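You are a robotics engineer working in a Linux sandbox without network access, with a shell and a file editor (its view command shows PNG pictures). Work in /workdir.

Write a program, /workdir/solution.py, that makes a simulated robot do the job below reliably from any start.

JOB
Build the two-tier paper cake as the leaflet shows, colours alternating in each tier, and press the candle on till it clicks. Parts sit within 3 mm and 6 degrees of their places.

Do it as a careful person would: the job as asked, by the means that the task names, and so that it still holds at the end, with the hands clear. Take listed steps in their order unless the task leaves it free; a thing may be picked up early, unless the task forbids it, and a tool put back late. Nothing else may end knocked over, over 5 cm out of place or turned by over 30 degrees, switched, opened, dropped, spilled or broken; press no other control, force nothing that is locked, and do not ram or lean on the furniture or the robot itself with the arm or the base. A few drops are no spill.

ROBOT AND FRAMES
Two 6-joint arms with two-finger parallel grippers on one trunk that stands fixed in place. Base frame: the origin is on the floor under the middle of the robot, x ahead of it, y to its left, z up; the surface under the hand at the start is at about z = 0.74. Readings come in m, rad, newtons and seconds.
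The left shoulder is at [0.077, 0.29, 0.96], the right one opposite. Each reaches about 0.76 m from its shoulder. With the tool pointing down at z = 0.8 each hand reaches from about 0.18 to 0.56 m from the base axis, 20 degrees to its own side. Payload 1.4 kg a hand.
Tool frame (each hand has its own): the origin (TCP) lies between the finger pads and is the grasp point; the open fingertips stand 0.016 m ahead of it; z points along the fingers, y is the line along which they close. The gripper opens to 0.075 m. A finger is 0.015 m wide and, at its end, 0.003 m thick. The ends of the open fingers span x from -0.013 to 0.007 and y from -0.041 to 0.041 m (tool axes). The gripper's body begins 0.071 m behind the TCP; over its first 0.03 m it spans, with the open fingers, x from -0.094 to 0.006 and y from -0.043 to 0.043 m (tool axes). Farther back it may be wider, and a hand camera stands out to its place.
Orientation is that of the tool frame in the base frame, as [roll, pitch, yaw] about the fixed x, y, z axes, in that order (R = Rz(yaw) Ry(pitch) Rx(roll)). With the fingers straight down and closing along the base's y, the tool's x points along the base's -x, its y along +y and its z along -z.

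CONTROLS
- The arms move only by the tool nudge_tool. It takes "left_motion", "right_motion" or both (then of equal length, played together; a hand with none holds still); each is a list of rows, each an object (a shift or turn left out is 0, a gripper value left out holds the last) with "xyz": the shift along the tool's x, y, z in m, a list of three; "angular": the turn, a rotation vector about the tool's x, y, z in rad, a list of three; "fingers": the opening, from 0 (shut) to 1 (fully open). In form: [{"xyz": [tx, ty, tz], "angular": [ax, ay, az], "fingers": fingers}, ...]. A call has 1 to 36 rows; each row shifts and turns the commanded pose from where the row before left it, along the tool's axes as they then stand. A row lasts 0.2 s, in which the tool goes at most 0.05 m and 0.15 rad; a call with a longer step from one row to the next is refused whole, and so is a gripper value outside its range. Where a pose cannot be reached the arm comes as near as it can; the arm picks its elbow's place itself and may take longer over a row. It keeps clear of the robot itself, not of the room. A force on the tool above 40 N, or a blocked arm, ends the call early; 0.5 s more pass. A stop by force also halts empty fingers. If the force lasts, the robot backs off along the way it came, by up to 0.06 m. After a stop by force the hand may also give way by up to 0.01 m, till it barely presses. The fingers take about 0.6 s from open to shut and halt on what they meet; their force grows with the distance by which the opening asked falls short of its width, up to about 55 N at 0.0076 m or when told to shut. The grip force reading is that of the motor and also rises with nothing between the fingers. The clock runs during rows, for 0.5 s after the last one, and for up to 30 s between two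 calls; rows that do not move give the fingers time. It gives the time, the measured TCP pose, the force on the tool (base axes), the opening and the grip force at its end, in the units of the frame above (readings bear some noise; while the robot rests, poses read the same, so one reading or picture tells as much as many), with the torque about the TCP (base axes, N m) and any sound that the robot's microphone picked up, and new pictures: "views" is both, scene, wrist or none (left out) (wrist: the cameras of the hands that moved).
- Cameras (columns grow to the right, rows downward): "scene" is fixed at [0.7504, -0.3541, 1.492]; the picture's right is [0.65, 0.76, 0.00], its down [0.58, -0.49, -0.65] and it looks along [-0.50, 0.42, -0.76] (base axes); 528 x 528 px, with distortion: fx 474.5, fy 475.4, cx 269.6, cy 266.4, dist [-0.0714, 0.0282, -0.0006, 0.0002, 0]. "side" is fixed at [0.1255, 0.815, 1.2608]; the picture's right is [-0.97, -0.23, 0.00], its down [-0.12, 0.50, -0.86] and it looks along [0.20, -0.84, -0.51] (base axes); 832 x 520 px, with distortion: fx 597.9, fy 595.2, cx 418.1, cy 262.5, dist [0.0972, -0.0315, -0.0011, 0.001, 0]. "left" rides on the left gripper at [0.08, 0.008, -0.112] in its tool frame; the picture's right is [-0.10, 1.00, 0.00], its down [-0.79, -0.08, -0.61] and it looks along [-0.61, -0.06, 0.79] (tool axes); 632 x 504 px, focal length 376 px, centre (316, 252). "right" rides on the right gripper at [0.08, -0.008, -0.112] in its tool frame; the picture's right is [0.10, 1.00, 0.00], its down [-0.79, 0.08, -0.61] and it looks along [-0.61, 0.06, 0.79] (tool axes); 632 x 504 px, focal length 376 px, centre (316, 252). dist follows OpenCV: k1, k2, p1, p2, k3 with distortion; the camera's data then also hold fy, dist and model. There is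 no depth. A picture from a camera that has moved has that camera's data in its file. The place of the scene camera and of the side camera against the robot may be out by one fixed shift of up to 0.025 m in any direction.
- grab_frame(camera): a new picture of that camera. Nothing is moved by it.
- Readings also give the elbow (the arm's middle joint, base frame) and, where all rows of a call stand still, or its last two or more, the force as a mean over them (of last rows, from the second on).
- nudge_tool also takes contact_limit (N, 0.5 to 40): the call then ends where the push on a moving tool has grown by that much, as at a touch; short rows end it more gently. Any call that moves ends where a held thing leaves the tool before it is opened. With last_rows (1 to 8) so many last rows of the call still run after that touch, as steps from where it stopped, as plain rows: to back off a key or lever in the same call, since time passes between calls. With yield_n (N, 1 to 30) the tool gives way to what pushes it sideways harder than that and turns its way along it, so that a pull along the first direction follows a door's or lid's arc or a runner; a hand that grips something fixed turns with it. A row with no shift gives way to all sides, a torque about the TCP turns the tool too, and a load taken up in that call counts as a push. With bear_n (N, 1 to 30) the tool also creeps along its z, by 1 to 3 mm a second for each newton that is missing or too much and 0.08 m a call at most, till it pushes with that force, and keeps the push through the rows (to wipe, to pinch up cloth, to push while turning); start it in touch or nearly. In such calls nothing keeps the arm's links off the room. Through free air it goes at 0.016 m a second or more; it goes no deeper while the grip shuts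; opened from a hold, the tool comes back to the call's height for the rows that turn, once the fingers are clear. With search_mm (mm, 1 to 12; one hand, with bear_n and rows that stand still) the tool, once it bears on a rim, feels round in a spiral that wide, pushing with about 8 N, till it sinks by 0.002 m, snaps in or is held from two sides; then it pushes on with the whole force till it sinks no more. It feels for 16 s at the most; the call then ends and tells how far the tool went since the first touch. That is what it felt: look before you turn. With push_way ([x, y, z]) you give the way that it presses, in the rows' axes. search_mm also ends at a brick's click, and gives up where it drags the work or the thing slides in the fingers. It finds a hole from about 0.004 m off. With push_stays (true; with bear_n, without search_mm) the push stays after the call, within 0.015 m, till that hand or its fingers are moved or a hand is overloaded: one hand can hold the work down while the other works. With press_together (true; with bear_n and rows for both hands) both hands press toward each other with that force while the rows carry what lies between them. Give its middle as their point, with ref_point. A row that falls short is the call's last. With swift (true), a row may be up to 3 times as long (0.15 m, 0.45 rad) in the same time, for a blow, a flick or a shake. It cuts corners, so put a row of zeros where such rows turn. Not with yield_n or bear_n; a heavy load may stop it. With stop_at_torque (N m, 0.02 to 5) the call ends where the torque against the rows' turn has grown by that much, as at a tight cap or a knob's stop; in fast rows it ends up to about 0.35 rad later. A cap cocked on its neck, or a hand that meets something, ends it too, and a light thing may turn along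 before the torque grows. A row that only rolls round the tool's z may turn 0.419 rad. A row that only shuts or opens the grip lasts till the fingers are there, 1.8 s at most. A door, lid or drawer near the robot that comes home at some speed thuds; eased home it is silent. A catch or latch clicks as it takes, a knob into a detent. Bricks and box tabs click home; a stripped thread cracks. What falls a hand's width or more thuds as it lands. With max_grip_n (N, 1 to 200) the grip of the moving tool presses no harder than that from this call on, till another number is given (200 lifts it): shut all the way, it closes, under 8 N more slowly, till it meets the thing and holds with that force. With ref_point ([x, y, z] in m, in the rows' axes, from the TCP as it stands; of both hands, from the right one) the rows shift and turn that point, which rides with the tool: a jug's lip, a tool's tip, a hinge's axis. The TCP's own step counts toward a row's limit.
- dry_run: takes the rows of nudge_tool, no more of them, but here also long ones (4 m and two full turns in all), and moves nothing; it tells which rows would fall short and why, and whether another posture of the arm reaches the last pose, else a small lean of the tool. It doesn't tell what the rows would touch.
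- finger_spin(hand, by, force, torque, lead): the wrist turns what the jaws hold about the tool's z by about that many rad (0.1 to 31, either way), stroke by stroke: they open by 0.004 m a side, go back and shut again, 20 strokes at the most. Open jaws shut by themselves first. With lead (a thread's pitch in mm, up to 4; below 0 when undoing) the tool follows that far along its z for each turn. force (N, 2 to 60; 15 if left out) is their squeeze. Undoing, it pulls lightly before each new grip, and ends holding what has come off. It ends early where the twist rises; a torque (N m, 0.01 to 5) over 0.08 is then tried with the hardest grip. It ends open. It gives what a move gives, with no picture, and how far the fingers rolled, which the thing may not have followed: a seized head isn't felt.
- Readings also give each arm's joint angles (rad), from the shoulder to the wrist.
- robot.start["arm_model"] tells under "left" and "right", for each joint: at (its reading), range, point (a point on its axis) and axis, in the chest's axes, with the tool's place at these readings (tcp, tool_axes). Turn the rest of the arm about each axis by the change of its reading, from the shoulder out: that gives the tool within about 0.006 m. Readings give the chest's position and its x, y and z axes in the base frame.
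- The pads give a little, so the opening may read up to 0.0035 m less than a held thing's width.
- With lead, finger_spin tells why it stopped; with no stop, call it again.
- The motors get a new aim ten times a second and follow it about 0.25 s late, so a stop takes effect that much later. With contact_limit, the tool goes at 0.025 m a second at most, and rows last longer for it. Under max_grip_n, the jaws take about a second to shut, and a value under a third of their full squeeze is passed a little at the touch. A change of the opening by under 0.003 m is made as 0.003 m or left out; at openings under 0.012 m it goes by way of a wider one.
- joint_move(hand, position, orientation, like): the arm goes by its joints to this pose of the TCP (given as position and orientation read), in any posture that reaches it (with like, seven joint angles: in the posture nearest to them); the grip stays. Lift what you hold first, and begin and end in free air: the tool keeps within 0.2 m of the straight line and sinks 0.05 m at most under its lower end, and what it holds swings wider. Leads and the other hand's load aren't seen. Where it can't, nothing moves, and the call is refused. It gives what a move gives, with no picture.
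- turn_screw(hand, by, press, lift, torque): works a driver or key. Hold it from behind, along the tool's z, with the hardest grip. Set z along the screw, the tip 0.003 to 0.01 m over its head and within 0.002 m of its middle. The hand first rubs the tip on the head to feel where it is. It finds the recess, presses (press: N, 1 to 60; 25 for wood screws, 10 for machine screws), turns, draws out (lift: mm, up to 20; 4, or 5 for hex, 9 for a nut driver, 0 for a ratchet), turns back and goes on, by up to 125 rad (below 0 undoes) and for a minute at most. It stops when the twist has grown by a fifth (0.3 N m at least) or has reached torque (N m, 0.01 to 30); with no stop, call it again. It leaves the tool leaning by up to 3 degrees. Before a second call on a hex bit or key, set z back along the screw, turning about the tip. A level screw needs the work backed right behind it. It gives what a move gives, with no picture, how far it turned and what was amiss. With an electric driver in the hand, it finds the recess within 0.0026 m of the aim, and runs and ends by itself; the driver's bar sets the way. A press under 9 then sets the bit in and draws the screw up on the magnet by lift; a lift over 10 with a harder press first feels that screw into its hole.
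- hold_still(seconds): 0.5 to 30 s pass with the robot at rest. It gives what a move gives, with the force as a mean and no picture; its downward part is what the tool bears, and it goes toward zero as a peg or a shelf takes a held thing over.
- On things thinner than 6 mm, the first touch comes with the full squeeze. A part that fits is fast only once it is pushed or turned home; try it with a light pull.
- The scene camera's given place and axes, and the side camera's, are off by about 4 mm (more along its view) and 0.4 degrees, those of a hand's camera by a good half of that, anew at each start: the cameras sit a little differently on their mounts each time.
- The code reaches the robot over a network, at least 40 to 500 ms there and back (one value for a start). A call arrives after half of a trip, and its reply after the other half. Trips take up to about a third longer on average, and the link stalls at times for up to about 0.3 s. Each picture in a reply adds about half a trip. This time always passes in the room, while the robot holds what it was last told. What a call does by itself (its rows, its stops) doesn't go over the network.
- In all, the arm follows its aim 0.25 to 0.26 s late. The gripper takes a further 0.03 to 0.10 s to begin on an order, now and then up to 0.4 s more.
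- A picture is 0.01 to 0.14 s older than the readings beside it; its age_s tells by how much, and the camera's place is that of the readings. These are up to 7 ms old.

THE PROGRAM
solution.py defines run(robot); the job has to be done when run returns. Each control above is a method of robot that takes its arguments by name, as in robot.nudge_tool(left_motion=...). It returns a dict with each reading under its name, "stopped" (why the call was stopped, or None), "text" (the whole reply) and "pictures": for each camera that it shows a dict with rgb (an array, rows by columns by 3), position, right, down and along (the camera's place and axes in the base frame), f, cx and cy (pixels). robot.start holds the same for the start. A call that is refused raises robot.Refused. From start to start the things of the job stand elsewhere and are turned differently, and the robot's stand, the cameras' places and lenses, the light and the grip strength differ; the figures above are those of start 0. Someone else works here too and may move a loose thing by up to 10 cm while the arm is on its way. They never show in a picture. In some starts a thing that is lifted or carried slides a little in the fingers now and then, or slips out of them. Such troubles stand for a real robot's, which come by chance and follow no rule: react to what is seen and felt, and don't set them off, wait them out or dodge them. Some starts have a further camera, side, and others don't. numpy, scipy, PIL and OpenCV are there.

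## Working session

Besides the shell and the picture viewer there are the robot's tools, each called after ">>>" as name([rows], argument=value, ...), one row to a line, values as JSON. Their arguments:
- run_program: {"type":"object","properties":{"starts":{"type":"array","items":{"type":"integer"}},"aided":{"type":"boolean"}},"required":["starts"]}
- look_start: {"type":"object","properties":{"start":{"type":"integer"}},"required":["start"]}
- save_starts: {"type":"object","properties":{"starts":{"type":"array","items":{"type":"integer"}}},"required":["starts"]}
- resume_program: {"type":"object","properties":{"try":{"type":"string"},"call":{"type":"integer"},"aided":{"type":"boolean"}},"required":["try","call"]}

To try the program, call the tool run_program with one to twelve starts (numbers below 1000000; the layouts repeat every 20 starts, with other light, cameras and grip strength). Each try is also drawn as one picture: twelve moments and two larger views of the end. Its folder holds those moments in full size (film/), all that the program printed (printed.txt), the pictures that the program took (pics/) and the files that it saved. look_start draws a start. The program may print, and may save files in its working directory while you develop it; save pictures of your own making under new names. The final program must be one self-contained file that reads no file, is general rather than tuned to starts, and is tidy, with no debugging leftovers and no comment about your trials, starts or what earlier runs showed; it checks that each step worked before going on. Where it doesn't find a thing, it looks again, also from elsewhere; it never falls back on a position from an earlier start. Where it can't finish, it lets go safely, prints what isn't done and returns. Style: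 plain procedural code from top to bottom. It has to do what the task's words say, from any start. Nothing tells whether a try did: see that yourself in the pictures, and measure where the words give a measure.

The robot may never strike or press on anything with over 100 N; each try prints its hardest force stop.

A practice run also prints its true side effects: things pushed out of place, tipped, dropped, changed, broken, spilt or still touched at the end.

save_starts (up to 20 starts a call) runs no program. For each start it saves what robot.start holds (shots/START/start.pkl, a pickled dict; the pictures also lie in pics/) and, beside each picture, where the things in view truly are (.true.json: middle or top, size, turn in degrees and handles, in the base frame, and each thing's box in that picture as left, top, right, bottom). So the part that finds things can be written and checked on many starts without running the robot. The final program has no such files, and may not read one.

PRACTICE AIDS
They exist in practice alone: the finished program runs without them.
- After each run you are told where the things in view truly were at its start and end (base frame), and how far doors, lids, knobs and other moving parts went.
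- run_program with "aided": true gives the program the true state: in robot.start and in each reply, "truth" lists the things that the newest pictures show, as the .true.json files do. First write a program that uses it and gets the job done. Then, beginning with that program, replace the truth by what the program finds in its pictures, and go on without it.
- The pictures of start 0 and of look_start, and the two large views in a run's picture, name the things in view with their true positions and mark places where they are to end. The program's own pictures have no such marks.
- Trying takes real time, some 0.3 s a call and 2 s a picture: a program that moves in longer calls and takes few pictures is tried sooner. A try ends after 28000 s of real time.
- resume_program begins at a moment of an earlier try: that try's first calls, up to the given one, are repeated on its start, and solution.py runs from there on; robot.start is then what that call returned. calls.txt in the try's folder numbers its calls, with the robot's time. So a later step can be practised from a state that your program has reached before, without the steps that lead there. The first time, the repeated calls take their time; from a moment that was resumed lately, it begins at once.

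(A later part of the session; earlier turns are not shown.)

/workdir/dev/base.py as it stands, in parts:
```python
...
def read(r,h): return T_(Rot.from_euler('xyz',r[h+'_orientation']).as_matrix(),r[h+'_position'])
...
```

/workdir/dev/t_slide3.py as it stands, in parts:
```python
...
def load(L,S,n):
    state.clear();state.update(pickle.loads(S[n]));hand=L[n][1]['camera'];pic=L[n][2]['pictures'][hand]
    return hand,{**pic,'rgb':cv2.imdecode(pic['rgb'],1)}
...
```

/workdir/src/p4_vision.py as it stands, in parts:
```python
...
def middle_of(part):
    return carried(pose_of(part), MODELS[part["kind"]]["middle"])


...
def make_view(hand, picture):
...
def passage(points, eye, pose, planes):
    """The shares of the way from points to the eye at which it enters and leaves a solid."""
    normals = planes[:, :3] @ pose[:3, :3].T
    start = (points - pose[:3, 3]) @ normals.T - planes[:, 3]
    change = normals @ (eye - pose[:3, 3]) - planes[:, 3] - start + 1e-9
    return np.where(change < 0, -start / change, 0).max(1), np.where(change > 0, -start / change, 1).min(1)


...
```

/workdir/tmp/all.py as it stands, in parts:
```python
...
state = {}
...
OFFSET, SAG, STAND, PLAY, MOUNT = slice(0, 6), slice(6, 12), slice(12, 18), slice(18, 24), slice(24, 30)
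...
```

```bash
cd /workdir; cat src/p7*.py
```

```text
# ---------------------------------------------------------------- the cake

SEATS = {"pink": (0, 90, 180, 270), "brown": (45, 135, 225, 315), "board": (0,),
         "yellow": (30, 150, 270), "white": (90, 210, 330), "candle": (0,)}
DOWEL_TOP = 117.5
NEAT = 0.6


def only(kind):
    return state["parts"][KIT.index(kind)]


def seated(kinds=SEATS):
    return [part for part in state["parts"] if part["kind"] in kinds and part["seat"] is not None]


def cake():
    return [only("drum")] + seated()


def base_of(kind):
    return only("drum" if kind in LARGE + ("board",) else "board")


def phase_of(tier, seat=None):
    """How a tier is turned, going by the wedges beside a seat or else by all of its wedges."""
    mates = [part for part in seated(tier) if part["seat"] != seat]
    beside = [part for part in mates if seat is not None and abs(wrapped((part["seat"] - seat) * DEGREE)) < 1.1]
    if not mates:
        return state["phase"] if tier == LARGE else phase_of(LARGE)
    spans = [carried(part["pose"], 1.2 * MODELS[part["kind"]]["middle"]) - base_of(tier[0])["pose"][:3, 3]
             for part in beside or mates]
    angles = [np.arctan2(span[1], span[0]) - part["seat"] * DEGREE for span, part in zip(spans, beside or mates)]
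    return np.angle(np.exp(1j * np.array(angles)).sum())


def seat_pose(kind, seat, whole_tier=False):
    """Where a part belongs."""
    base = base_of(kind)
    model = MODELS[base["kind"]]
    if MODELS[kind]["round"]:
        height = carried(base["pose"], model["hub"] * UP)[2]
        return frame(np.r_[carried(only("drum")["pose"], DOWEL_TOP * UP)[:2], height])
    tier, outward = (LARGE, 0.9) if kind in LARGE else (SMALL, -0.2)
    angle = phase_of(tier, None if whole_tier else seat) + seat * DEGREE
    return frame(carried(base["pose"], model["floor"] * UP), angle * UP) @ frame((outward, 0, 0))


def offset_of(part, goal):
    """How far a part's middle lies from where goal has it, in the axes of goal, and how far it is turned."""
    model, pose = MODELS[part["kind"]], inv(goal) @ pose_of(part)
    turn = tilt(pose) if model["round"] else norm(rotation_vector(pose))
    return carried(pose, model["middle"]) - model["middle"], turn


def shake_cake(shift):
    """Allow that a touch has shifted the drum with all that is on it, and turned the board."""
    loosen_level(cake(), shift, shift / 100)
    if seated(SMALL):
        loosen_level(seated(("board",) + SMALL), 0.1 * shift, shift / 25)


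def shake_tier(kind):
    """Allow that a wedge of this kind has pushed the others of its tier."""
    shake_cake(0.5)
    for mate in seated(LARGE if kind in LARGE else SMALL):
        loosen_level([mate], 0.6, 0.01)


def floor_height(kind):
    """How high a part of this kind stands when it is on the cake."""
    drum, board = MODELS["drum"], MODELS["board"]
    above_board = board["floor"] if kind in SMALL else board["hub"] if kind == "candle" else 0
    return TRAY_HEIGHT + (drum["floor"] if kind in LARGE else drum["hub"] + above_board)


def attach(hand, part, pose):
    """Note that the fingers have closed on a part that had this pose in the tool frame."""
    model = MODELS[part["kind"]]
    part.update(hand=hand, seat=None, looks=None)
    put(part, shifted(pose, (0, -carried(pose, model["grip"] + 6 * UP)[1], 0)))
    loosen([part], pads_of(part), (0.5, 0.25, 0.5, 0.008, 0.008, 0.02))


def detach(part, height):
    """Note that a part has been let go, to stand level at this height."""
    pose, middle = pose_of(part), MODELS[part["kind"]]["middle"]
    part.update(hand=None, fell=False)
    put(part, frame(np.r_[carried(pose, middle)[:2], height + middle[2]], heading(pose) * UP) @ frame(-middle))
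    loosen_level([part], 1.0, 0.03, *((3, 0.08) if "stub" in MODELS[part["kind"]] else ()))
    if part["kind"] in ("board", "candle") and part["seat"] is not None:
        tie_to_dowel(part)


def tie_to_dowel(part):
    """A part that is threaded on the dowel shares the drum's axis."""
    drum = only("drum")
    put(part, frame(np.r_[drum["pose"][:2, 3], floor_height(part["kind"])]))
    link = np.eye(SIZE)
    link[part["columns"], drum["columns"]] = adjoint(inv(centre_of(part)) @ centre_of(drum))
    state["spread"] = link @ state["spread"] @ link.T
    loosen_level([part], 0.25, 0)


# ---------------------------------------------------------------- finding

MIDDLE = [(410, 80), (540, 80), (260, 80)]
SURVEY = [(330, 270), (470, 270), (330, -150), (470, -150), (220, -120), (220, 300), (600, -120), (600, 270),
          (280, 450), (450, 450), (280, -310), (450, -310)]


def look_at(place, distance=350.0, hand=None, twist=0.0):
    """Look down on a place of the table, with the nearer hand if none is named."""
    hand = hand or nearer_hand(place)
    arm, target, stands = state[hand], np.r_[place[:2], TRAY_HEIGHT], []
    out = target - arm["points"][0]
    for lean in np.arange(-0.5, 0.8, 0.1):
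        tool = tool_pose(NONE, 0.6 * np.arctan2(out[1], out[0]) + twist, lean)
        tool = shifted(tool, target - carried(tool, arm["mount"][:3, 3] + distance * np.array([-0.34, 0, 0.94])))
        too_near = max(250 - tool[0, 3], 0)
        tool[0, 3] += too_near
        joints = joints_for(arm, tool)[0]
        if joints[2] > 0.56 and joint_room(arm, joints) > 0.06:
            stands.append((abs(lean + 0.1) + too_near / 100, tool))
    if not stands:
        return None
    use(hand)
    travel(hand, min(stands, key=lambda stand: stand[0])[1], None if held_by(hand) else FULL_GAP)
    return look(hand)


def link_arms():
    """Show the drum to each hand from two sides: it has no look-alike, so it ties their views together."""
    drum = only("drum")
    for hand in HANDS[::-1]:
        views = 0
        for place, twist in zip(MIDDLE + SURVEY, 8 * [0.4, -0.4]):
            look_at(place if drum["doubt"] else middle_of(drum), 330, hand, twist)
            views += (drum["match"] or 0) > GOOD_MATCH
            if views == 2:
                break
        else:
            return False
    state["linked"] = True
    return True


def search(parts):
    """Look from one place after another until all of these parts are found, or one that has fallen."""
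    def found():
        return not any(part["doubt"] for part in parts) or any(part["fell"] and not part["doubt"] for part in parts)

    last_seen = [middle_of(part) for part in parts if part["doubt"] and part["pose"] is not None]
    for distance, twist in ((350, 0), (270, 0.5), (300, -0.5)):
        for place in last_seen + MIDDLE[:1] + SURVEY + MIDDLE:
            if found():
                return
            look_at(place, distance, twist=twist)


# ---------------------------------------------------------------- handling

def let_go(hand, height):
    """Open the fingers, rise, and see where the part stands."""
    part = held_by(hand)
    detach(part, height)
    set_fingers(hand, MODELS[part["kind"]]["width"] + 14)
    glide(hand, shifted(tool_now(hand), (65 if part["kind"] == "candle" else 45) * UP), 10)
    look(hand)


def clear_of_slab(part, pose):
    """The pose, drawn out from under the robot's slab."""
    nearest = carried(pose, MODELS[part["kind"]]["edges"][:, :3])[:, 0].min()
    return shifted(pose, (max(SLAB[0] + 17 - nearest, 0), 0, 0))


def close_on(way):
    """Close the fingers on a part's grip and give its pose in the tool frame. None if it has moved or is missed."""
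    hand, part, grasp = way["hand"], way["part"], way["grasp"]
    model = MODELS[part["kind"]]
    just_above = model["bulk"][:, 2].max() - model["grip"][2] + 6
    use(hand)
    travel(hand, hover_of(part["pose"] @ grasp, max(50, just_above + 15)), model["width"] + OPEN_BY)
    loosen_level([part], 1.5, 0.03, *((5, 0.08) if askew(part) else ()))
    for step, height in enumerate((just_above, 0, None)):
        look(hand)
        shift, turn = offset_of(part, way["source"])
        if part["doubt"] or (step == 0 and part["match"] is None) or norm(shift) > 12 or turn > 0.25:
            return None
        if height is not None:
            glide(hand, shifted(part["pose"] @ grasp, height * UP), 6)
    settle(hand, part["pose"] @ grasp, NONE, 1.2, 1.3)
    pose = inv(tool_now(hand)) @ part["pose"]
    if norm((pose @ grasp)[:3, 3]) > 4.5:
        return None
    set_fingers(hand, 0, max_grip_n=10)
    if abs(gap_now(hand) - model["width"]) > 3.5:
        loosen_level([part], 4, 0.1)
        return None
    return pose


def pick_up(way):
    """Grip a part and lift it. False if that did not work."""
    hand, part, pose = way["hand"], way["part"], close_on(way)
    if pose is None:
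        return False
    attach(hand, part, pose)
    look_holding(hand)
    place = pose_of(part)
    drawn = clear_of_slab(part, place)
    if norm(drawn - place) > 1:
        bring(hand, shifted(place, 9 * UP), 3)
        bring(hand, shifted(drawn, 11 * UP), 4)
    bring(hand, shifted(drawn, 20 * UP), 6)
    return True


def back_off(way):
    """Let go and rise with no part set in place, and count it against that grasp."""
    hand, part = way["hand"], way["part"]
    if part["hand"]:
        detach(part, TRAY_HEIGHT)
        part.update(doubt=True, fell=True)
    set_fingers(hand, MODELS[part["kind"]]["width"] + OPEN_BY)
    glide(hand, shifted(tool_now(hand), 50 * UP), 10)
    look(hand)
    part["failed"][hand] += 0.5 * (1 + np.cos(SPINS - way["spin"]))


def tool_for(part, pose):
    """The tool's pose that gives the held part this pose, and the point of the tool at the part's foot."""
    return pose @ inv(part["pose"]), carried(part["pose"], MODELS[part["kind"]]["middle"] * (1, 1, 0))


def bring(hand, pose, step=8.0, free=True):
    glide(hand, tool_for(held_by(hand), pose)[0], step, free=free)


def hold_at(hand, pose, level, upward):
    return settle(hand, *tool_for(held_by(hand), pose), level, upward)


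def set_down(hand, rest):
    """Stand the held part at a free place."""
    rest = clear_of_slab(held_by(hand), rest)
    travel(hand, tool_for(held_by(hand), shifted(rest, 60 * UP))[0])
    look_holding(hand)
    bring(hand, shifted(rest, 10 * UP))
    look(hand)
    bring(hand, shifted(rest, -UP), 3, False)
    let_go(hand, rest[2, 3])


def approach(hand, goal):
    """Carry the held part to a place over the cake. False if the cake is not where it was."""
    travel(hand, tool_for(held_by(hand), goal)[0])
    before = middle_of(only("drum"))
    shake_cake(1.0)
    look_holding(hand)
    return not only("drum")["doubt"] and norm(middle_of(only("drum")) - before) < 15


def outer_rise(part, goal):
    """How far the outer end of a wedge is above where goal has it."""
    return carried(inv(goal) @ pose_of(part), MODELS[part["kind"]]["middle"] * (2, 1, 0))[2]


def seat_wedge(way):
    """Lower a wedge beside its seat, slide it in toward the hub over the rim, and set it down."""
    hand, part, kind = way["hand"], way["part"], way["part"]["kind"]
    model, base = MODELS[kind], MODELS[base_of(kind)["kind"]]
    over_rim = base["rim"] - base["floor"] + 5

    def goal(outward, upward):
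        return seat_pose(kind, way["seat"]) @ frame((outward, 0, upward))

    if not approach(hand, goal(model["aside"], model["rise"])):
        return False
    for inward, slack in ((0.8, 2.2), (1.4, 2.2), (2.2, 3), (3.2, 3)):
        bring(hand, goal(model["aside"], model["height"] + 6), 6, False)
        look_holding(hand)
        hold_at(hand, goal(model["aside"], model["height"] + 6), 1.5, 3)
        bring(hand, goal(model["aside"] - 2, over_rim + 7), 6)
        bring(hand, goal(-inward, over_rim), 2.5, False)
        shake_cake(0.5)
        look(hand)
        hold_at(hand, goal(-inward, over_rim), 0.8, 2)
        bring(hand, goal(-inward, -1.5), 3, False)
        shake_tier(kind)
        look(hand)
        if outer_rise(part, goal(0, 0)) < slack:
            if norm(offset_of(part, goal(0, 0))[0][:2]) > 0.9:
                hold_at(hand, goal(0, 0), 0.5, 2)
            part["seat"] = way["seat"]
            let_go(hand, floor_height(kind))
            return True
    bring(hand, goal(model["aside"], model["rise"]), 5, False)
    return False


def trim(way):
    """Take a seated wedge by its rose and slide it to its place."""
    hand, part, pose = way["hand"], way["part"], close_on(way)
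    if pose is None:
        back_off(way)
        return
    attach(hand, part, pose)
    look_holding(hand)
    hold_at(hand, seat_pose(part["kind"], way["seat"], True), 0.4, 2)
    shake_tier(part["kind"])
    part["seat"] = way["seat"]
    let_go(hand, floor_height(part["kind"]))


def thread(way):
    """Bring the hole of the held part over the dowel and lower it until the dowel is in."""
    hand, part = way["hand"], way["part"]

    def goal(height, aside=NONE):
        tip = carried(only("drum")["pose"], DOWEL_TOP * UP)
        return frame(tip + height * UP + aside, heading(way["goal"]) * UP)

    if not approach(hand, goal(MODELS[part["kind"]]["hover"])):
        return None
    for aside in np.vstack([NONE, NONE, 1.5 * spokes(4), 2.8 * spokes(7)]):
        bring(hand, goal(3, aside), 4)
        for _ in range(3):
            look_holding(hand)
            if norm((inv(goal(3, aside)) @ pose_of(part))[:2, 3]) < 0.5:
                break
            hold_at(hand, goal(3, aside), 0.4, 1.5)
        bring(hand, goal(-9, aside), 2, False)
        shake_cake(0.3)
        look_holding(hand)
        if offset_of(part, goal(0))[0][2] < -2.5:
            return goal
    bring(hand, goal(20), 4)
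    return None


def seat_board(way):
    """Thread the board on the dowel and let it down onto the lower tier."""
    hand, part = way["hand"], way["part"]
    goal = thread(way)
    if goal is None:
        return False
    for depth, slack in ((1, 3), (6, 3), (14, 5)):
        bring(hand, goal(MODELS["drum"]["hub"] - DOWEL_TOP - depth), 4, False)
        shake_cake(1.0)
        look_holding(hand)
        if pose_of(part)[2, 3] < floor_height("board") + slack:
            part["seat"] = 0
            let_go(hand, floor_height("board"))
            return True
    bring(hand, goal(20), 4, False)
    return False


def seat_candle(way):
    """Set the candle on the dowel and press harder step by step until it clicks."""
    hand, part = way["hand"], way["part"]
    goal = thread(way)
    if goal is None:
        return False
    set_fingers(hand, 0, max_grip_n=200)
    tool, foot = tool_for(part, goal(floor_height("candle") - TRAY_HEIGHT - DOWEL_TOP))
    for force in range(4, 40, 4):
        if state["clicked"] or not press(hand, tool, foot, [force - 2] + 4 * [force]):
            break
    press(hand, tool, foot, np.linspace(force, 0, 6))
    look_holding(hand)
    if not state["clicked"] and pose_of(part)[2, 3] > floor_height("candle") + 1.5:
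        bring(hand, goal(20), 4, False)
        return False
    part["seat"] = 0
    let_go(hand, floor_height("candle"))
    return True


def carry(way):
    """Do one planned carry; a part that finds no seat goes back to where it came from."""
    hand, part = way["hand"], way["part"]
    try:
        if part["seat"] is not None:
            trim(way)
        elif not pick_up(way):
            back_off(way)
        elif way["seat"] is None:
            set_down(hand, way["goal"])
        elif not {"board": seat_board, "candle": seat_candle}.get(part["kind"], seat_wedge)(way):
            set_down(hand, way["source"])
    except state["robot"].Refused:
        anchor(hand)
        if part["hand"]:
            set_down(hand, way["source"])
        raise
    except RuntimeError as slip:
        print(slip)
        back_off(way)


def twist_of_tiers():
    """How far the upper tier has to turn to stand to the lower one as in the leaflet."""
    return wrapped(phase_of(LARGE) - phase_of(SMALL))


def turn_board(higher):
    """Take the board by the top of its tube, above the wedges, and turn the upper tier right."""
    board = only("board")
    way = way_in_place(board, higher)
    if way is None:
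        return
    if close_on(way) is not None:
        turn = board["pose"] @ frame(NONE, twist_of_tiers() * UP) @ inv(board["pose"])
        glide(way["hand"], turn @ tool_now(way["hand"]), free=False)
        for part in seated(SMALL):
            part["pose"] = turn @ part["pose"]
    shake_cake(1.5)
    back_off(way)


def misfit(part):
    """How badly a part sits on the cake: 1 is the limit, and under NEAT it is left alone."""
    shift, turn = offset_of(part, seat_pose(part["kind"], part["seat"], True))
    return max(norm(shift) / 2.8, turn / (5.5 * DEGREE)) + part["doubt"]


def on_cake(part):
    return norm((middle_of(part) - middle_of(only("drum")))[:2]) < MODELS["drum"]["size"]


def worst_of(tier, limit):
    """Look over a tier, from two sides if need be. Give the wedge that sits worst, if that is beyond limit."""
    for twist in (0.4, -0.4):
        for part in seated(tier):
            loosen_level([part], 0.7, 0.015)
        look_at(middle_of(only("drum")), 290, twist=twist)
        worst = max(seated(tier), key=misfit)
        if misfit(worst) < limit:
            return None
    return worst


def inspect(tier, limit):
    """Slide the wedges of a tier right. One that stays amiss gives up its seat, to be set anew."""
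    for _ in range(5):
        part = worst_of(tier, limit)
        if part is None or part["fixes"] >= (4 if misfit(part) > 1 else 2):
            return
        part["fixes"] += 1
        way = None if part["doubt"] or part["fixes"] > 2 else way_in_place(part)
        if way:
            carry(way)
        elif misfit(part) > 1:
            part.update(seat=None, fell=part["doubt"])
        if part["seat"] is None:
            return


def next_kind():
    return next((kind for kind in SEATS if len(seated([kind])) < len(SEATS[kind])), None)


def build():
    """Seat the parts in the leaflet's order. Give the reason if that can't go on."""
    if not link_arms():
        return "the drum was not found"
    search(state["parts"])
    state["phase"] = np.angle(sum(np.exp(4j * heading(part["pose"])) for part in known_parts()
                                  if part["kind"] in LARGE)) / 4
    setbacks = turns = 0
    for _ in range(50):
        kind = next_kind()
        if kind is None:
            return None
        if kind == "candle" and abs(twist_of_tiers()) > 2.5 * DEGREE and turns < 3:
            turn_board(7 + 3 * turns)
            inspect(SMALL, NEAT)
            turns += 1
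            continue
        parts = [part for part in state["parts"] if part["kind"] == kind and part["seat"] is None]
        seats = [seat for seat in SEATS[kind] if seat not in [part["seat"] for part in seated([kind])]]
        search([only("drum")])
        search(parts)
        parts = [part for part in parts if not part["doubt"]]
        if not parts or only("drum")["doubt"]:
            return f"the {'drum' if parts else kind + ' part'} was not found"
        way = plan([part for part in parts if part["fell"] or on_cake(part)] or parts, seats)
        if way is None:
            setbacks += 1
            if setbacks > 3:
                return f"no hand can carry the {kind} part"
            for part in parts:
                part.update(doubt=True, failed=dict.fromkeys(HANDS, 0.0))
            continue
        carry(way)
        tier = SMALL if seated(["board"]) else LARGE
        if next_kind() in ("board", "candle", None):
            inspect(tier, NEAT)
        elif any(misfit(part) > 1 for part in seated(tier)):
            inspect(tier, 1)
    return "too many carries failed"


def run(robot):
    state.update(robot=robot, working=None, linked=False, clicked=False)
    start_filter(robot.start)
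    for hand in HANDS:
        study(hand, robot.start["pictures"][hand])
    try:
        for hand in HANDS:
            anchor(hand)
            park(hand)
        trouble = build()
        use(None)
    except robot.Refused as refusal:
        trouble = f"a move was refused: {refusal}"
    missing = [part["kind"] for part in state["parts"][1:] if part["seat"] is None]
    crooked = [part["kind"] for part in seated() if misfit(part) > 1 and not part["doubt"]]
    if trouble:
        print(f"Not done, as {trouble}. Not on the cake: {', '.join(missing)}.")
    elif crooked:
        print(f"The cake is built, but these parts may not sit right: {', '.join(crooked)}.")
    else:
        print("The cake is built and the candle is on.")
```

```bash
cd /workdir; ls dev; cat dev/wrap.py | head -120; d=runs/028_start148; ls $d | head -20; grep -v " dry " $d/trace.txt | tail -20 | cut -c1-200
```

```text
ba1.py
ba2.py
ba3.py
base.py
cal.py
carr.sh
col1.py
col2.py
crop.py
e1.py
e2.py
e3.py
ed.py
ev.py
kin1.py
kin2.py
lib.py
m.py
mk.sh
mont.py
replay.py
show.py
t_col.py
t_disc.py
t_fell.py
t_fr.py
t_gam.py
t_held.py
t_ik.py
t_k.py
t_keep.py
t_log.py
t_map.py
t_match.py
t_moved.py
t_phase.py
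t_plan.py
t_plan2.py
t_rim.py
t_slab.py
t_slide.py
t_slide2.py
t_slide3.py
t_start.py
t_truth.py
tab.py
vis0.py
wrap.py
x1.py
x2.py
x3.py
x4.py
x5.py
x6.py
x7.py
z.py


# ---- development wrapper
import pickle,time,json,glob,sys,os,traceback
exec(open('/workdir/dev/show.py').read())
np.set_printoptions(precision=2,suppress=True,linewidth=200)
LOG=[];TRACE=open('trace.txt','w')
def P(*a,loud=False):
    t='%4d %6.1f '%(state['robot'].n,state['reply'].get('time_s',0))+' '.join(map(str,a));print(t,file=TRACE,flush=True)
    if loud: print(t[:160])
class Spy:
    def __init__(s,robot): s.r=robot;s.start=robot.start;s.Refused=robot.Refused;s.n=0;s.states={};LOG.append(('start',{},s.pack(robot.start)))
    def pack(s,r): return {**r,'pictures':{k:{**p,'rgb':cv2.imencode('.png',p['rgb'])[1]} for k,p in (r.get('pictures') or {}).items()}}
    def __getattr__(s,name):
        def call(**kw):
            r=getattr(s.r,name)(**kw);s.n+=1;LOG.append((name,kw,s.pack(r)))
            extra=[l for l in r['text'].split('\n') if l and not l.startswith(('left_','right_','time_s','chest','left joints','right joints'))]
            if name=='dry_run':
                if 'short' in r['text']: P('dry',r['text'][-150:].replace('\n',' '))
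            elif (extra and name!='grab_frame') or r.get('stopped'): P('!!',name,r.get('stopped'),extra)
            return r
        return call
def plain(): return pickle.dumps({k:v for k,v in state.items() if k!='robot'})
_study=study
def study(hand,picture):
    n=state['robot'].n;state['robot'].states[n]=plain()
    v=_study(hand,picture)
    cv2.imwrite('v%04d.jpg'%n,draw(v,picture['rgb']),[1,85]);held=held_by(hand)
    P('look',hand,matches(),'' if not held else 'held %s %s'%(held['pose'][:3,3].round(1),np.degrees(rotation_vector(held['pose'])).round(1)))
    return v
def miss_of(hand,goal,point=NONE):
    t=tool_now(hand);return np.r_[carried(t,point)-carried(goal,point),np.degrees(rotation_vector(t@inv(goal)))].round(1)
def idx(part): return [q is part for q in state['parts']].index(True)
_glide=glide
def glide(hand,goal,*a,**k):
    ok=_glide(hand,goal,*a,**k);P('glide z%.0f'%goal[2,3],miss_of(hand,goal),'F',state['reply'][hand+'_wrist_force'],'gap %.1f'%gap_now(hand));return ok
_travel=travel
def travel(hand,goal,*a,**k):
    ok=_travel(hand,goal,*a,**k);P('travel',hand,goal[:3,3].round(0),miss_of(hand,goal),'q',joints_now(hand));return ok
_settle=settle
def settle(hand,goal,point=NONE,*a,**k):
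    n=state['robot'].n;ok=_settle(hand,goal,point,*a,**k);P('settle',ok,state['robot'].n-n,miss_of(hand,goal,point));return ok
_plan=plan
def plan(*a):
    state['robot'].states['plan%d'%state['robot'].n]=plain()
    t=time.process_time();w=_plan(*a)
    P('PLAN',None if not w else '%s %s#%d seat %s lean %.0f spin %.0f cost %.2f'%(w['hand'],w['part']['kind'],idx(w['part']),w['seat'],np.degrees(np.arcsin(w['grasp'][2,0])),w['spin']/DEGREE,w.get('cost',-1)),'cpu %.1f'%(time.process_time()-t));return w
_pick_up=pick_up
def pick_up(way):
    ok=_pick_up(way);P('PICK',ok,'gap %.1f'%gap_now(way['hand']),state['reply'][way['hand']+'_grasp_force']);return ok
def seated_line():
    o=[(idx(p),*offset_of(p,seat_pose(p['kind'],p['seat'],True))) for p in seated()]
    P('SEATED',' '.join('%d:%.1f/%.1f'%(i,norm(s),t/DEGREE) for i,s,t in o),'misfits',[idx(p) for p in seated() if misfit(p)>1])
_carry=carry
def carry(way):
    _carry(way);seated_line()
_inspect=inspect
def inspect(tier,limit):
    P('INSPECT');n=len(seated());_inspect(tier,limit);seated_line()
    if len(seated())<n: P('UNSEATED')
_run=run
def run(robot):
    spy=Spy(robot);t=time.process_time()
    try: _run(spy)
    except Exception: P(traceback.format_exc());print(traceback.format_exc()[-300:])
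    print('calls',spy.n,'cpu %.0f'%(time.process_time()-t));spy.states['end']=plain()
    pickle.dump(LOG,open('log.pkl','wb'));pickle.dump(spy.states,open('states.pkl','wb'))
_outer_rise=outer_rise
def outer_rise(part,goal):
    r=_outer_rise(part,goal);P('RISE %s %.1f'%(part['kind'],r),offset_of(part,goal)[0].round(1));return r
_turn_board=turn_board
def turn_board(h):
    P('TURN %.1f'%(twist_of_tiers()/DEGREE));_turn_board(h);P('TURNED %.1f'%(twist_of_tiers()/DEGREE))
_trim=trim
def trim(way):
    seated_line();P('TRIM',idx(way['part']),way['hand'],*[np.round(v,2) for v in offset_of(way['part'],seat_pose(way['part']['kind'],way['seat'],True))]);_trim(way)
calls.txt
film
film.png
log.pkl
pics
printed.txt
solution.py
states.pkl
trace.txt
v0000.jpg
v0009.jpg
v0012.jpg
v0017.jpg
v0020.jpg
v0022.jpg
v0024.jpg
v0026.jpg
v0031.jpg
v0033.jpg
v0036.jpg
  File "solution.py", line 1891, in pick_up
    ok=_pick_up(way);P('PICK',ok,'gap %.1f'%gap_now(way['hand']),state['reply'][way['hand']+'_grasp_force']);return ok
  File "solution.py", line 1524, in pick_up
    look_holding(hand)
    ~~~~~~~~~~~~^^^^^^
  File "solution.py", line 1064, in look_holding
    follow_held(look(hand), held_by(hand))
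    ~~~~~~~~~~~^^^^^^^^^^^^^^^^^^^^^^^^^^^
  File "solution.py", line 887, in follow_held
    remember_looks(view, part)
    ~~~~~~~~~~~~~~^^^^^^^^^^^^
  File "solution.py", line 858, in remember_looks
    slopes = slopes_at(view, points[None])[0]
             ~~~~~~~~~^^^^^^^^^^^^^^^^^^^^
  File "solution.py", line 844, in slopes_at
    return np.dstack([cv2.remap(half, pixels, None, cv2.INTER_LINEAR) for half in np.dsplit(view["slopes"], 2)])
                      ~~~~~~~~~^^^^^^^^^^^^^^^^^^^^^^^^^^^^^^^^^^^^^^
cv2.error: OpenCV(4.12.0) /io/opencv/modules/imgproc/src/imgwarp.cpp:1703: error: (-215:Assertion failed) !_map1.empty() in function 'remap'
```

```bash
cd /workdir; cat dev/lib.py dev/t_slab.py dev/m.py dev/mk.sh dev/ev.py
```

```text
import pickle,time,json,glob,sys,os
exec(compile(''.join(open(f).read() for f in sorted(glob.glob('/workdir/src/p*.py'))),'/workdir/tmp/all.py','exec'))
open('/workdir/tmp/all.py','w').write(''.join(open(f).read() for f in sorted(glob.glob('/workdir/src/p*.py'))))
exec(open('/workdir/dev/show.py').read())
exec(open('/workdir/dev/lib.py').read())
r=sys.argv[1];L=pickle.load(open(f'/workdir/runs/{r}/log.pkl','rb'));S=pickle.load(open(f'/workdir/runs/{r}/states.pkl','rb'));ims=[]
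for n in map(int,sys.argv[2:]):
    state.clear();state.update(pickle.loads(S[n]));rep=L[n][2];hand=L[n][1]['camera'];pic=rep['pictures'][hand];rgb=cv2.imdecode(pic['rgb'],1)
    v=study(hand,{**pic,'rgb':rgb});im=np.ascontiguousarray(rgb[:,:,::-1]);print(n,v['camera'][:3,3].round())
    for x,z,c in((135,885,(0,0,255)),(150,885,(0,255,0)),(165,885,(255,0,0)),(150,840,(0,255,255))):
        for y in range(-500,500,6):
            p=np.array([[x,y,z]],float)
            if carried(inv(v['camera']),p)[0,2]>10:
                u=project(v,p)[0]
                if abs(u).max()<2000: cv2.circle(im,tuple(int(a) for a in u),1,c,-1)
    cv2.putText(im,str(n),(5,490),0,.7,(0,0,255),2);ims.append(im)
cv2.imwrite('/workdir/tmp/m.png',np.vstack([np.hstack(ims[i:i+2]) for i in range(0,len(ims),2)]))
import sys,cv2,numpy as np,glob
# m.py run n1 n2 ... : montage of overlays
r=sys.argv[1];ims=[]
for n in sys.argv[2:]:
    im=cv2.imread(f'/workdir/runs/{r}/v{int(n):04d}.jpg')[:800,130:1134]
    im=cv2.resize(im,None,fx=.66,fy=.66,interpolation=cv2.INTER_AREA);cv2.putText(im,n,(5,20),0,.7,(0,0,255),2);ims.append(im)
c=2 if len(ims)<5 else 3
while len(ims)%c: ims.append(ims[0]*0)
cv2.imwrite('/workdir/tmp/m.png',np.vstack([np.hstack(ims[i:i+c]) for i in range(0,len(ims),c)]))
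#!/bin/bash
# mk.sh [extra file]: development build of solution.py
cd /workdir; cat src/p*.py $1 dev/wrap.py > solution.py; python3 -m py_compile solution.py
# ev.py runs... : summary of aided runs
import pickle,sys,re,numpy as np,glob
def wrap(a,p=360): return (a+p/2)%p-p/2
def judge(T):
    D=[t for t in T if 'drum' in t['name']];out='';ph=[]
    if not D: return 'no drum'
    for nm,n,r,z in (('large',8,49.5,784),('small',6,31.7,824)):
        W=[t for t in T if t['name'].startswith(nm) and 'wedge' in t['name']];c=np.array(D[0]['centre'][:2])*1e3
        on=[t for t in W if np.hypot(*(np.array(t['centre'][:2])*1e3-c))<70]
        if not on: out+=' %s none'%nm;continue
        p=np.array([t['centre'] for t in on])*1e3-[*c,z];a=np.degrees(np.arctan2(p[:,1],p[:,0]));second=np.array([('brown' in t['name'] or 'white' in t['name']) for t in on])
        b=a-second*360/n;f=np.degrees(np.angle(np.exp(1j*np.radians(b)*n/2).sum()))/(n/2);s=a-wrap(b-f,720/n);ph.append(f)
        e=np.linalg.norm(p-np.c_[r*np.cos(np.radians(s)),r*np.sin(np.radians(s)),0*s],axis=1);y=wrap(np.array([t['yaw'] for t in on])-s)
        out+=' %s %d/%d max %.1fmm %.1fdeg tilt %d'%(nm,len(on),n,e.max(),abs(y).max(),max(t['tilt'] for t in on))
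    if len(ph)==2: out+=' phase %.1f'%wrap(ph[1]-ph[0],30)
    return out
if __name__=='__main__':
  for d in sum((sorted(glob.glob('/workdir/runs/%s*'%a)) for a in sys.argv[1:]),[]):
    tr=open(d+'/trace.txt').read();L=pickle.load(open(d+'/log.pkl','rb'));T=[r['truth'] for n,_,r in L if n=='grab_frame' and r.get('truth')]
    print(d.split('/')[-1],judge(T[-1]) if T else '','| plans',tr.count('PLAN'),'relay',tr.count('seat None'),'insp',tr.count('INSPECT'),'trim',tr.count('TRIM'),'unseat',tr.count('UNSEATED'),'turn',re.findall(r'TURN(?:ED)? (\S+)',tr),'leant',tr.count('leant'),'nopick',re.findall(r'(\d+) +\S+ PICK False',tr),'slip',re.findall(r'(\d+) +\S+ !!.*left the tool',tr),'stop',re.findall(r'(\d+) +\S+ !! \S+ stopped.*(?:blocked|force)',tr),'reach',re.findall(r'(\d+) +\S+ !!.*out of reach',tr),'heard',re.findall(r'(\d+) +\S+ !!.*heard: ([^\']*)',tr),'est %.1f/%.1f'%tuple(np.array(re.findall(r':([\d.]+)/([\d.]+)',re.findall(r'SEATED.*',tr)[-1]),float).max(0)),re.findall(r'misfits(.*)',tr)[-1],open(d+'/printed.txt').read().split('\n')[-3].replace('The cake is built and the candle is on.','OK'))
```

```bash
cd /workdir; cat > tmp/a.py <<'E'
exec(open('/workdir/dev/lib.py').read())
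np.set_printoptions(precision=1,suppress=True,linewidth=200)
r='028_start148';L=pickle.load(open(f'/workdir/runs/{r}/log.pkl','rb'));S=pickle.load(open(f'/workdir/runs/{r}/states.pkl','rb'))
for n in (402,404,406,408):
    if n not in S: continue
    state.clear();state.update(pickle.loads(S[n]));rep=L[n][2];hand=L[n][1]['camera'];pic=rep['pictures'][hand];rgb=cv2.imdecode(pic['rgb'],1)
    v=make_view(hand,{**pic,'rgb':rgb})
    print(n,hand,'cam',v['camera'][:3,3],'tool',v['tool'][:3,3],'stand',state[hand]['errors'][STAND][:3])
    for p in state['parts']:
        if p['seat'] is None and p['pose'] is not None:
            m=middle_of(p)[None];print('   ',p['kind'],m[0],passage(m,v['camera'][:3,3],*v['far'][0]))
    print([ (t['name'],t['centre']) for t in rep.get('truth',[])])
E
OMP_NUM_THREADS=1 python3 tmp/a.py | cut -c1-400; grep -v " dry " runs/028_start148/trace.txt | grep -B2 -A12 "PLAN" | tail -18 | cut -c1-200
```

```text
402 left cam [142.3 -16.8 970.5] tool [201.3 -22.2 847.4] stand [-9.6 26.5  0.5]
    drum [294.7 142.2 757.2] (array([0.9]), array([0.5]))
    yellow [187.5 -26.1 760.9] (array([0.6]), array([0.5]))
    white [ 250.1 -111.6  760.8] (array([0.8]), array([0.5]))
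    white [ 180.4 -105.   760.9] (array([0.5]), array([0.5]))
    white [ 173.1 -185.5  760.8] (array([0.4]), array([0.5]))
    candle [364.1 -49.6 770. ] (array([0.9]), array([0.5]))
[('gold cake drum', [0.31, 0.136, 0.804]), ('large pink cake wedge', [0.311, 0.185, 0.784]), ('large brown cake wedge', [0.275, 0.172, 0.784]), ('large pink cake wedge', [0.31, 0.087, 0.784]), ('large brown cake wedge', [0.346, 0.17, 0.784]), ('large pink cake wedge', [0.26, 0.136, 0.784]), ('large brown cake wedge', [0.275, 0.102, 0.784]), ('large pink cake wedge', [0.36, 0.136, 0.784]), ('large 
404 left cam [134.5 -19.8 937. ] tool [194.  -25.4 814.2] stand [-9.5 26.3  0.4]
    drum [294.4 142.1 757.2] (array([0.8]), array([0.6]))
    yellow [187.4 -26.1 760.9] (array([0.5]), array([0.6]))
    white [ 250.1 -111.6  760.8] (array([0.8]), array([0.6]))
    white [ 180.4 -105.   760.9] (array([0.4]), array([0.6]))
    white [ 173.1 -185.5  760.8] (array([0.3]), array([0.6]))
    candle [364.1 -49.6 770. ] (array([0.9]), array([0.6]))
[('gold cake drum', [0.31, 0.136, 0.804]), ('large pink cake wedge', [0.311, 0.185, 0.784]), ('large brown cake wedge', [0.275, 0.172, 0.784]), ('large pink cake wedge', [0.31, 0.087, 0.784]), ('large brown cake wedge', [0.346, 0.17, 0.784]), ('large pink cake wedge', [0.26, 0.136, 0.784]), ('large brown cake wedge', [0.275, 0.102, 0.784]), ('large pink cake wedge', [0.36, 0.136, 0.784]), ('large 
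406 left cam [134.2 -21.2 919.1] tool [194.1 -26.2 796.5] stand [-9.5 26.3  0.4]
    drum [294.4 142.1 757.2] (array([0.8]), array([0.7]))
    yellow [187.4 -26.1 760.9] (array([0.5]), array([0.7]))
    white [ 250.1 -111.6  760.8] (array([0.8]), array([0.7]))
    white [ 180.4 -105.   760.9] (array([0.4]), array([0.7]))
    white [ 173.1 -185.5  760.8] (array([0.3]), array([0.7]))
    candle [364.1 -49.6 770. ] (array([0.9]), array([0.6]))
[('gold cake drum', [0.31, 0.136, 0.804]), ('large pink cake wedge', [0.311, 0.185, 0.784]), ('large brown cake wedge', [0.275, 0.172, 0.784]), ('large pink cake wedge', [0.31, 0.087, 0.784]), ('large brown cake wedge', [0.346, 0.17, 0.784]), ('large pink cake wedge', [0.26, 0.136, 0.784]), ('large brown cake wedge', [0.275, 0.102, 0.784]), ('large pink cake wedge', [0.36, 0.136, 0.784]), ('large 
408 left cam [133.6 -21.  919.2] tool [193.6 -26.2 796.6] stand [-9.5 26.4  0.4]
    drum [294.5 142.1 757.2] (array([0.8]), array([0.7]))
    yellow [187.5 -26.9 761. ] (array([0.5]), array([0.7]))
    white [ 250.1 -111.6  760.8] (array([0.8]), array([0.7]))
    white [ 180.4 -105.   760.9] (array([0.4]), array([0.7]))
    white [ 173.1 -185.5  760.8] (array([0.3]), array([0.7]))
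    candle [364.1 -49.6 770. ] (array([0.9]), array([0.6]))
[('gold cake drum', [0.31, 0.136, 0.804]), ('large pink cake wedge', [0.311, 0.185, 0.784]), ('large brown cake wedge', [0.275, 0.172, 0.784]), ('large pink cake wedge', [0.31, 0.087, 0.784]), ('large brown cake wedge', [0.346, 0.17, 0.784]), ('large pink cake wedge', [0.26, 0.136, 0.784]), ('large brown cake wedge', [0.275, 0.102, 0.784]), ('large pink cake wedge', [0.36, 0.136, 0.784]), ('large 
 376  777.2 travel right [258. 168. 911.] [-0.9 -2.8 -2.6 -0.5  0.4 -0.5] q [ 1.27  0.86  0.9   1.31  1.69 -1.75]
 377  777.2 look right 1:0.72 4:0.79 5:0.68 6:0.56 7:0.54 9:0.77 10:0.63 11:0.66 held [24.3 17.6 55.2] [-42.1 165.9  -3.4]
--
 394  807.5 SEATED 1:0.5/0.2 2:0.4/0.4 3:1.3/0.1 4:1.1/0.0 5:0.5/0.2 6:0.6/0.2 7:0.8/0.6 8:1.0/0.3 9:0.5/0.0 10:0.3/1.0 12:0.6/0.1 misfits []
 397  820.0 travel right [ 250. -360.  960.] [ 2.7 -0.4  1.  -0.5 -0.5  0.1] q [-0.24  0.06  1.84  1.21  1.56 -0.22]
 399  820.0 PLAN left yellow#11 seat 30 lean 9 spin 0 cost 1.36 cpu 0.9
 401  828.6 travel left [202. -25. 846.] [-0.3  2.6  1.7 -0.1  0.3 -0.2] q [0.93 0.65 1.54 1.06 1.43 0.97]
 402  828.6 look left 0:0.85 5:0.75 9:0.76 10:0.51 11:0.80 13:0.78 14:0.76 15:0.85 
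 403  832.1 glide z813 [ 0.3  0.2  1.2 -0.4  0.1 -0.2] F [-0.9, 1.8, 0.1] gap 33.0
 404  832.1 look left 0:0.83 5:0.72 13:0.81 14:0.81 
 405  835.1 glide z796 [ 0.4 -0.7  0.7 -0.2 -0.   0.1] F [1.6, -0.9, -1.1] gap 33.0
 406  835.1 look left 0:0.82 5:0.67 13:0.79 
 406  835.1 settle True 0 [-0.2 -0.5  0.7 -0.2 -0.1  0.1]
 408  838.9 look left 0:0.83 5:0.65 13:0.80 held [29.5  0.2 56.7] [ -0.1 171.   -0.3]
 408  838.9 Traceback (most recent call last):
  File "solution.py", line 1905, in run
    try: _run(spy)
         ~~~~^^^^^
```

```bash
cd /workdir; OMP_NUM_THREADS=1 python3 dev/t_slab.py 028_start148 402 404 406 408
```

```text
402 [143. -16. 970.]
404 [135. -20. 937.]
406 [134. -21. 919.]
408 [133. -21. 919.]
```

View /workdir/tmp/m.png

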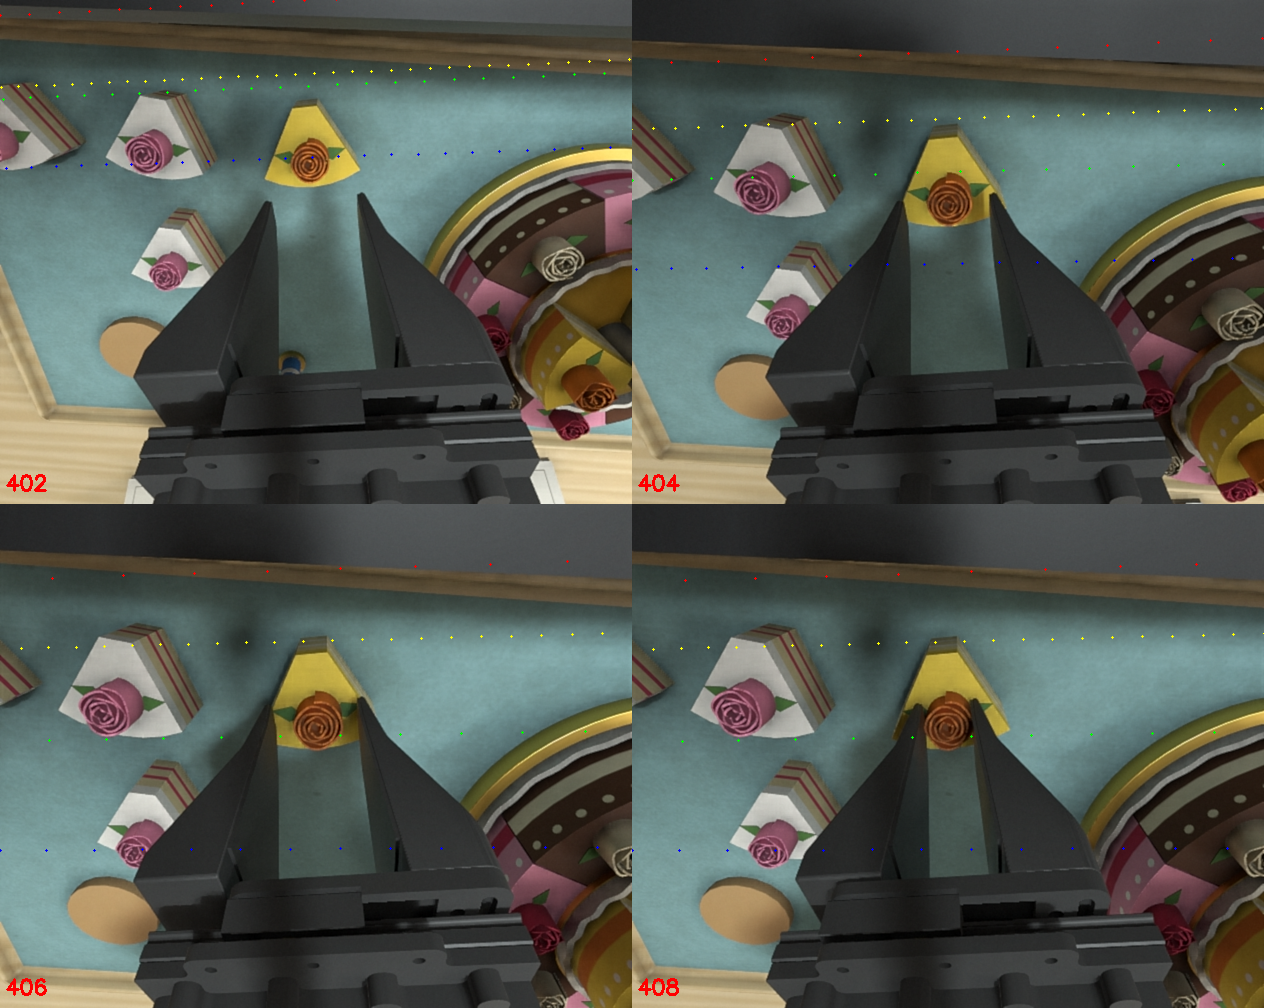

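```bash
cd /workdir; ls runs/028_start148/pics | head -5; ls -d runs/*start111 runs/*start31 runs/*start51; python3 - <<'E'
import cv2,numpy as np,glob,pickle
ims=[]
for r in ('028_start148',sorted(glob.glob('runs/*start111'))[-1][5:],'028_start150','028_start153'):
    L=pickle.load(open(f'runs/{r}/log.pkl','rb'));s=L[0][2]
    print(r,s['chest position'],s['arm_model']['left']['point'][0],s['arm_model']['right']['point'][0],list(s['pictures']))
    ims.append(cv2.resize(cv2.imdecode(s['pictures']['scene']['rgb'],1)[:,:,::-1],(528,528)))
cv2.imwrite('tmp/m.png',np.vstack([np.hstack(ims[:2]),np.hstack(ims[2:])]))
E
```

```text
000_left.json
000_left.png
000_right.json
000_right.png
000_scene.json
runs/018_start111
runs/023_start111
runs/024_start111
runs/025_start111
runs/025_start31
runs/026_start111
runs/026_start31
runs/026_start51
028_start148 [-0.0, 0.0, 0.9601] [0.06, 0.3, -0.0409] [0.06, -0.3, -0.0409] ['scene', 'right', 'left', 'side']
026_start111 [0.0, 0.0, 0.96] [0.06, 0.3, -0.0409] [0.06, -0.3, -0.0409] ['scene', 'right', 'left', 'side']
028_start150 [-0.0001, -0.0002, 0.9598] [0.06, 0.3, -0.0409] [0.06, -0.3, -0.0409] ['scene', 'right', 'left', 'side']
028_start153 [-0.0001, 0.0001, 0.96] [0.06, 0.3, -0.0409] [0.06, -0.3, -0.0409] ['scene', 'right', 'left', 'side']
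```

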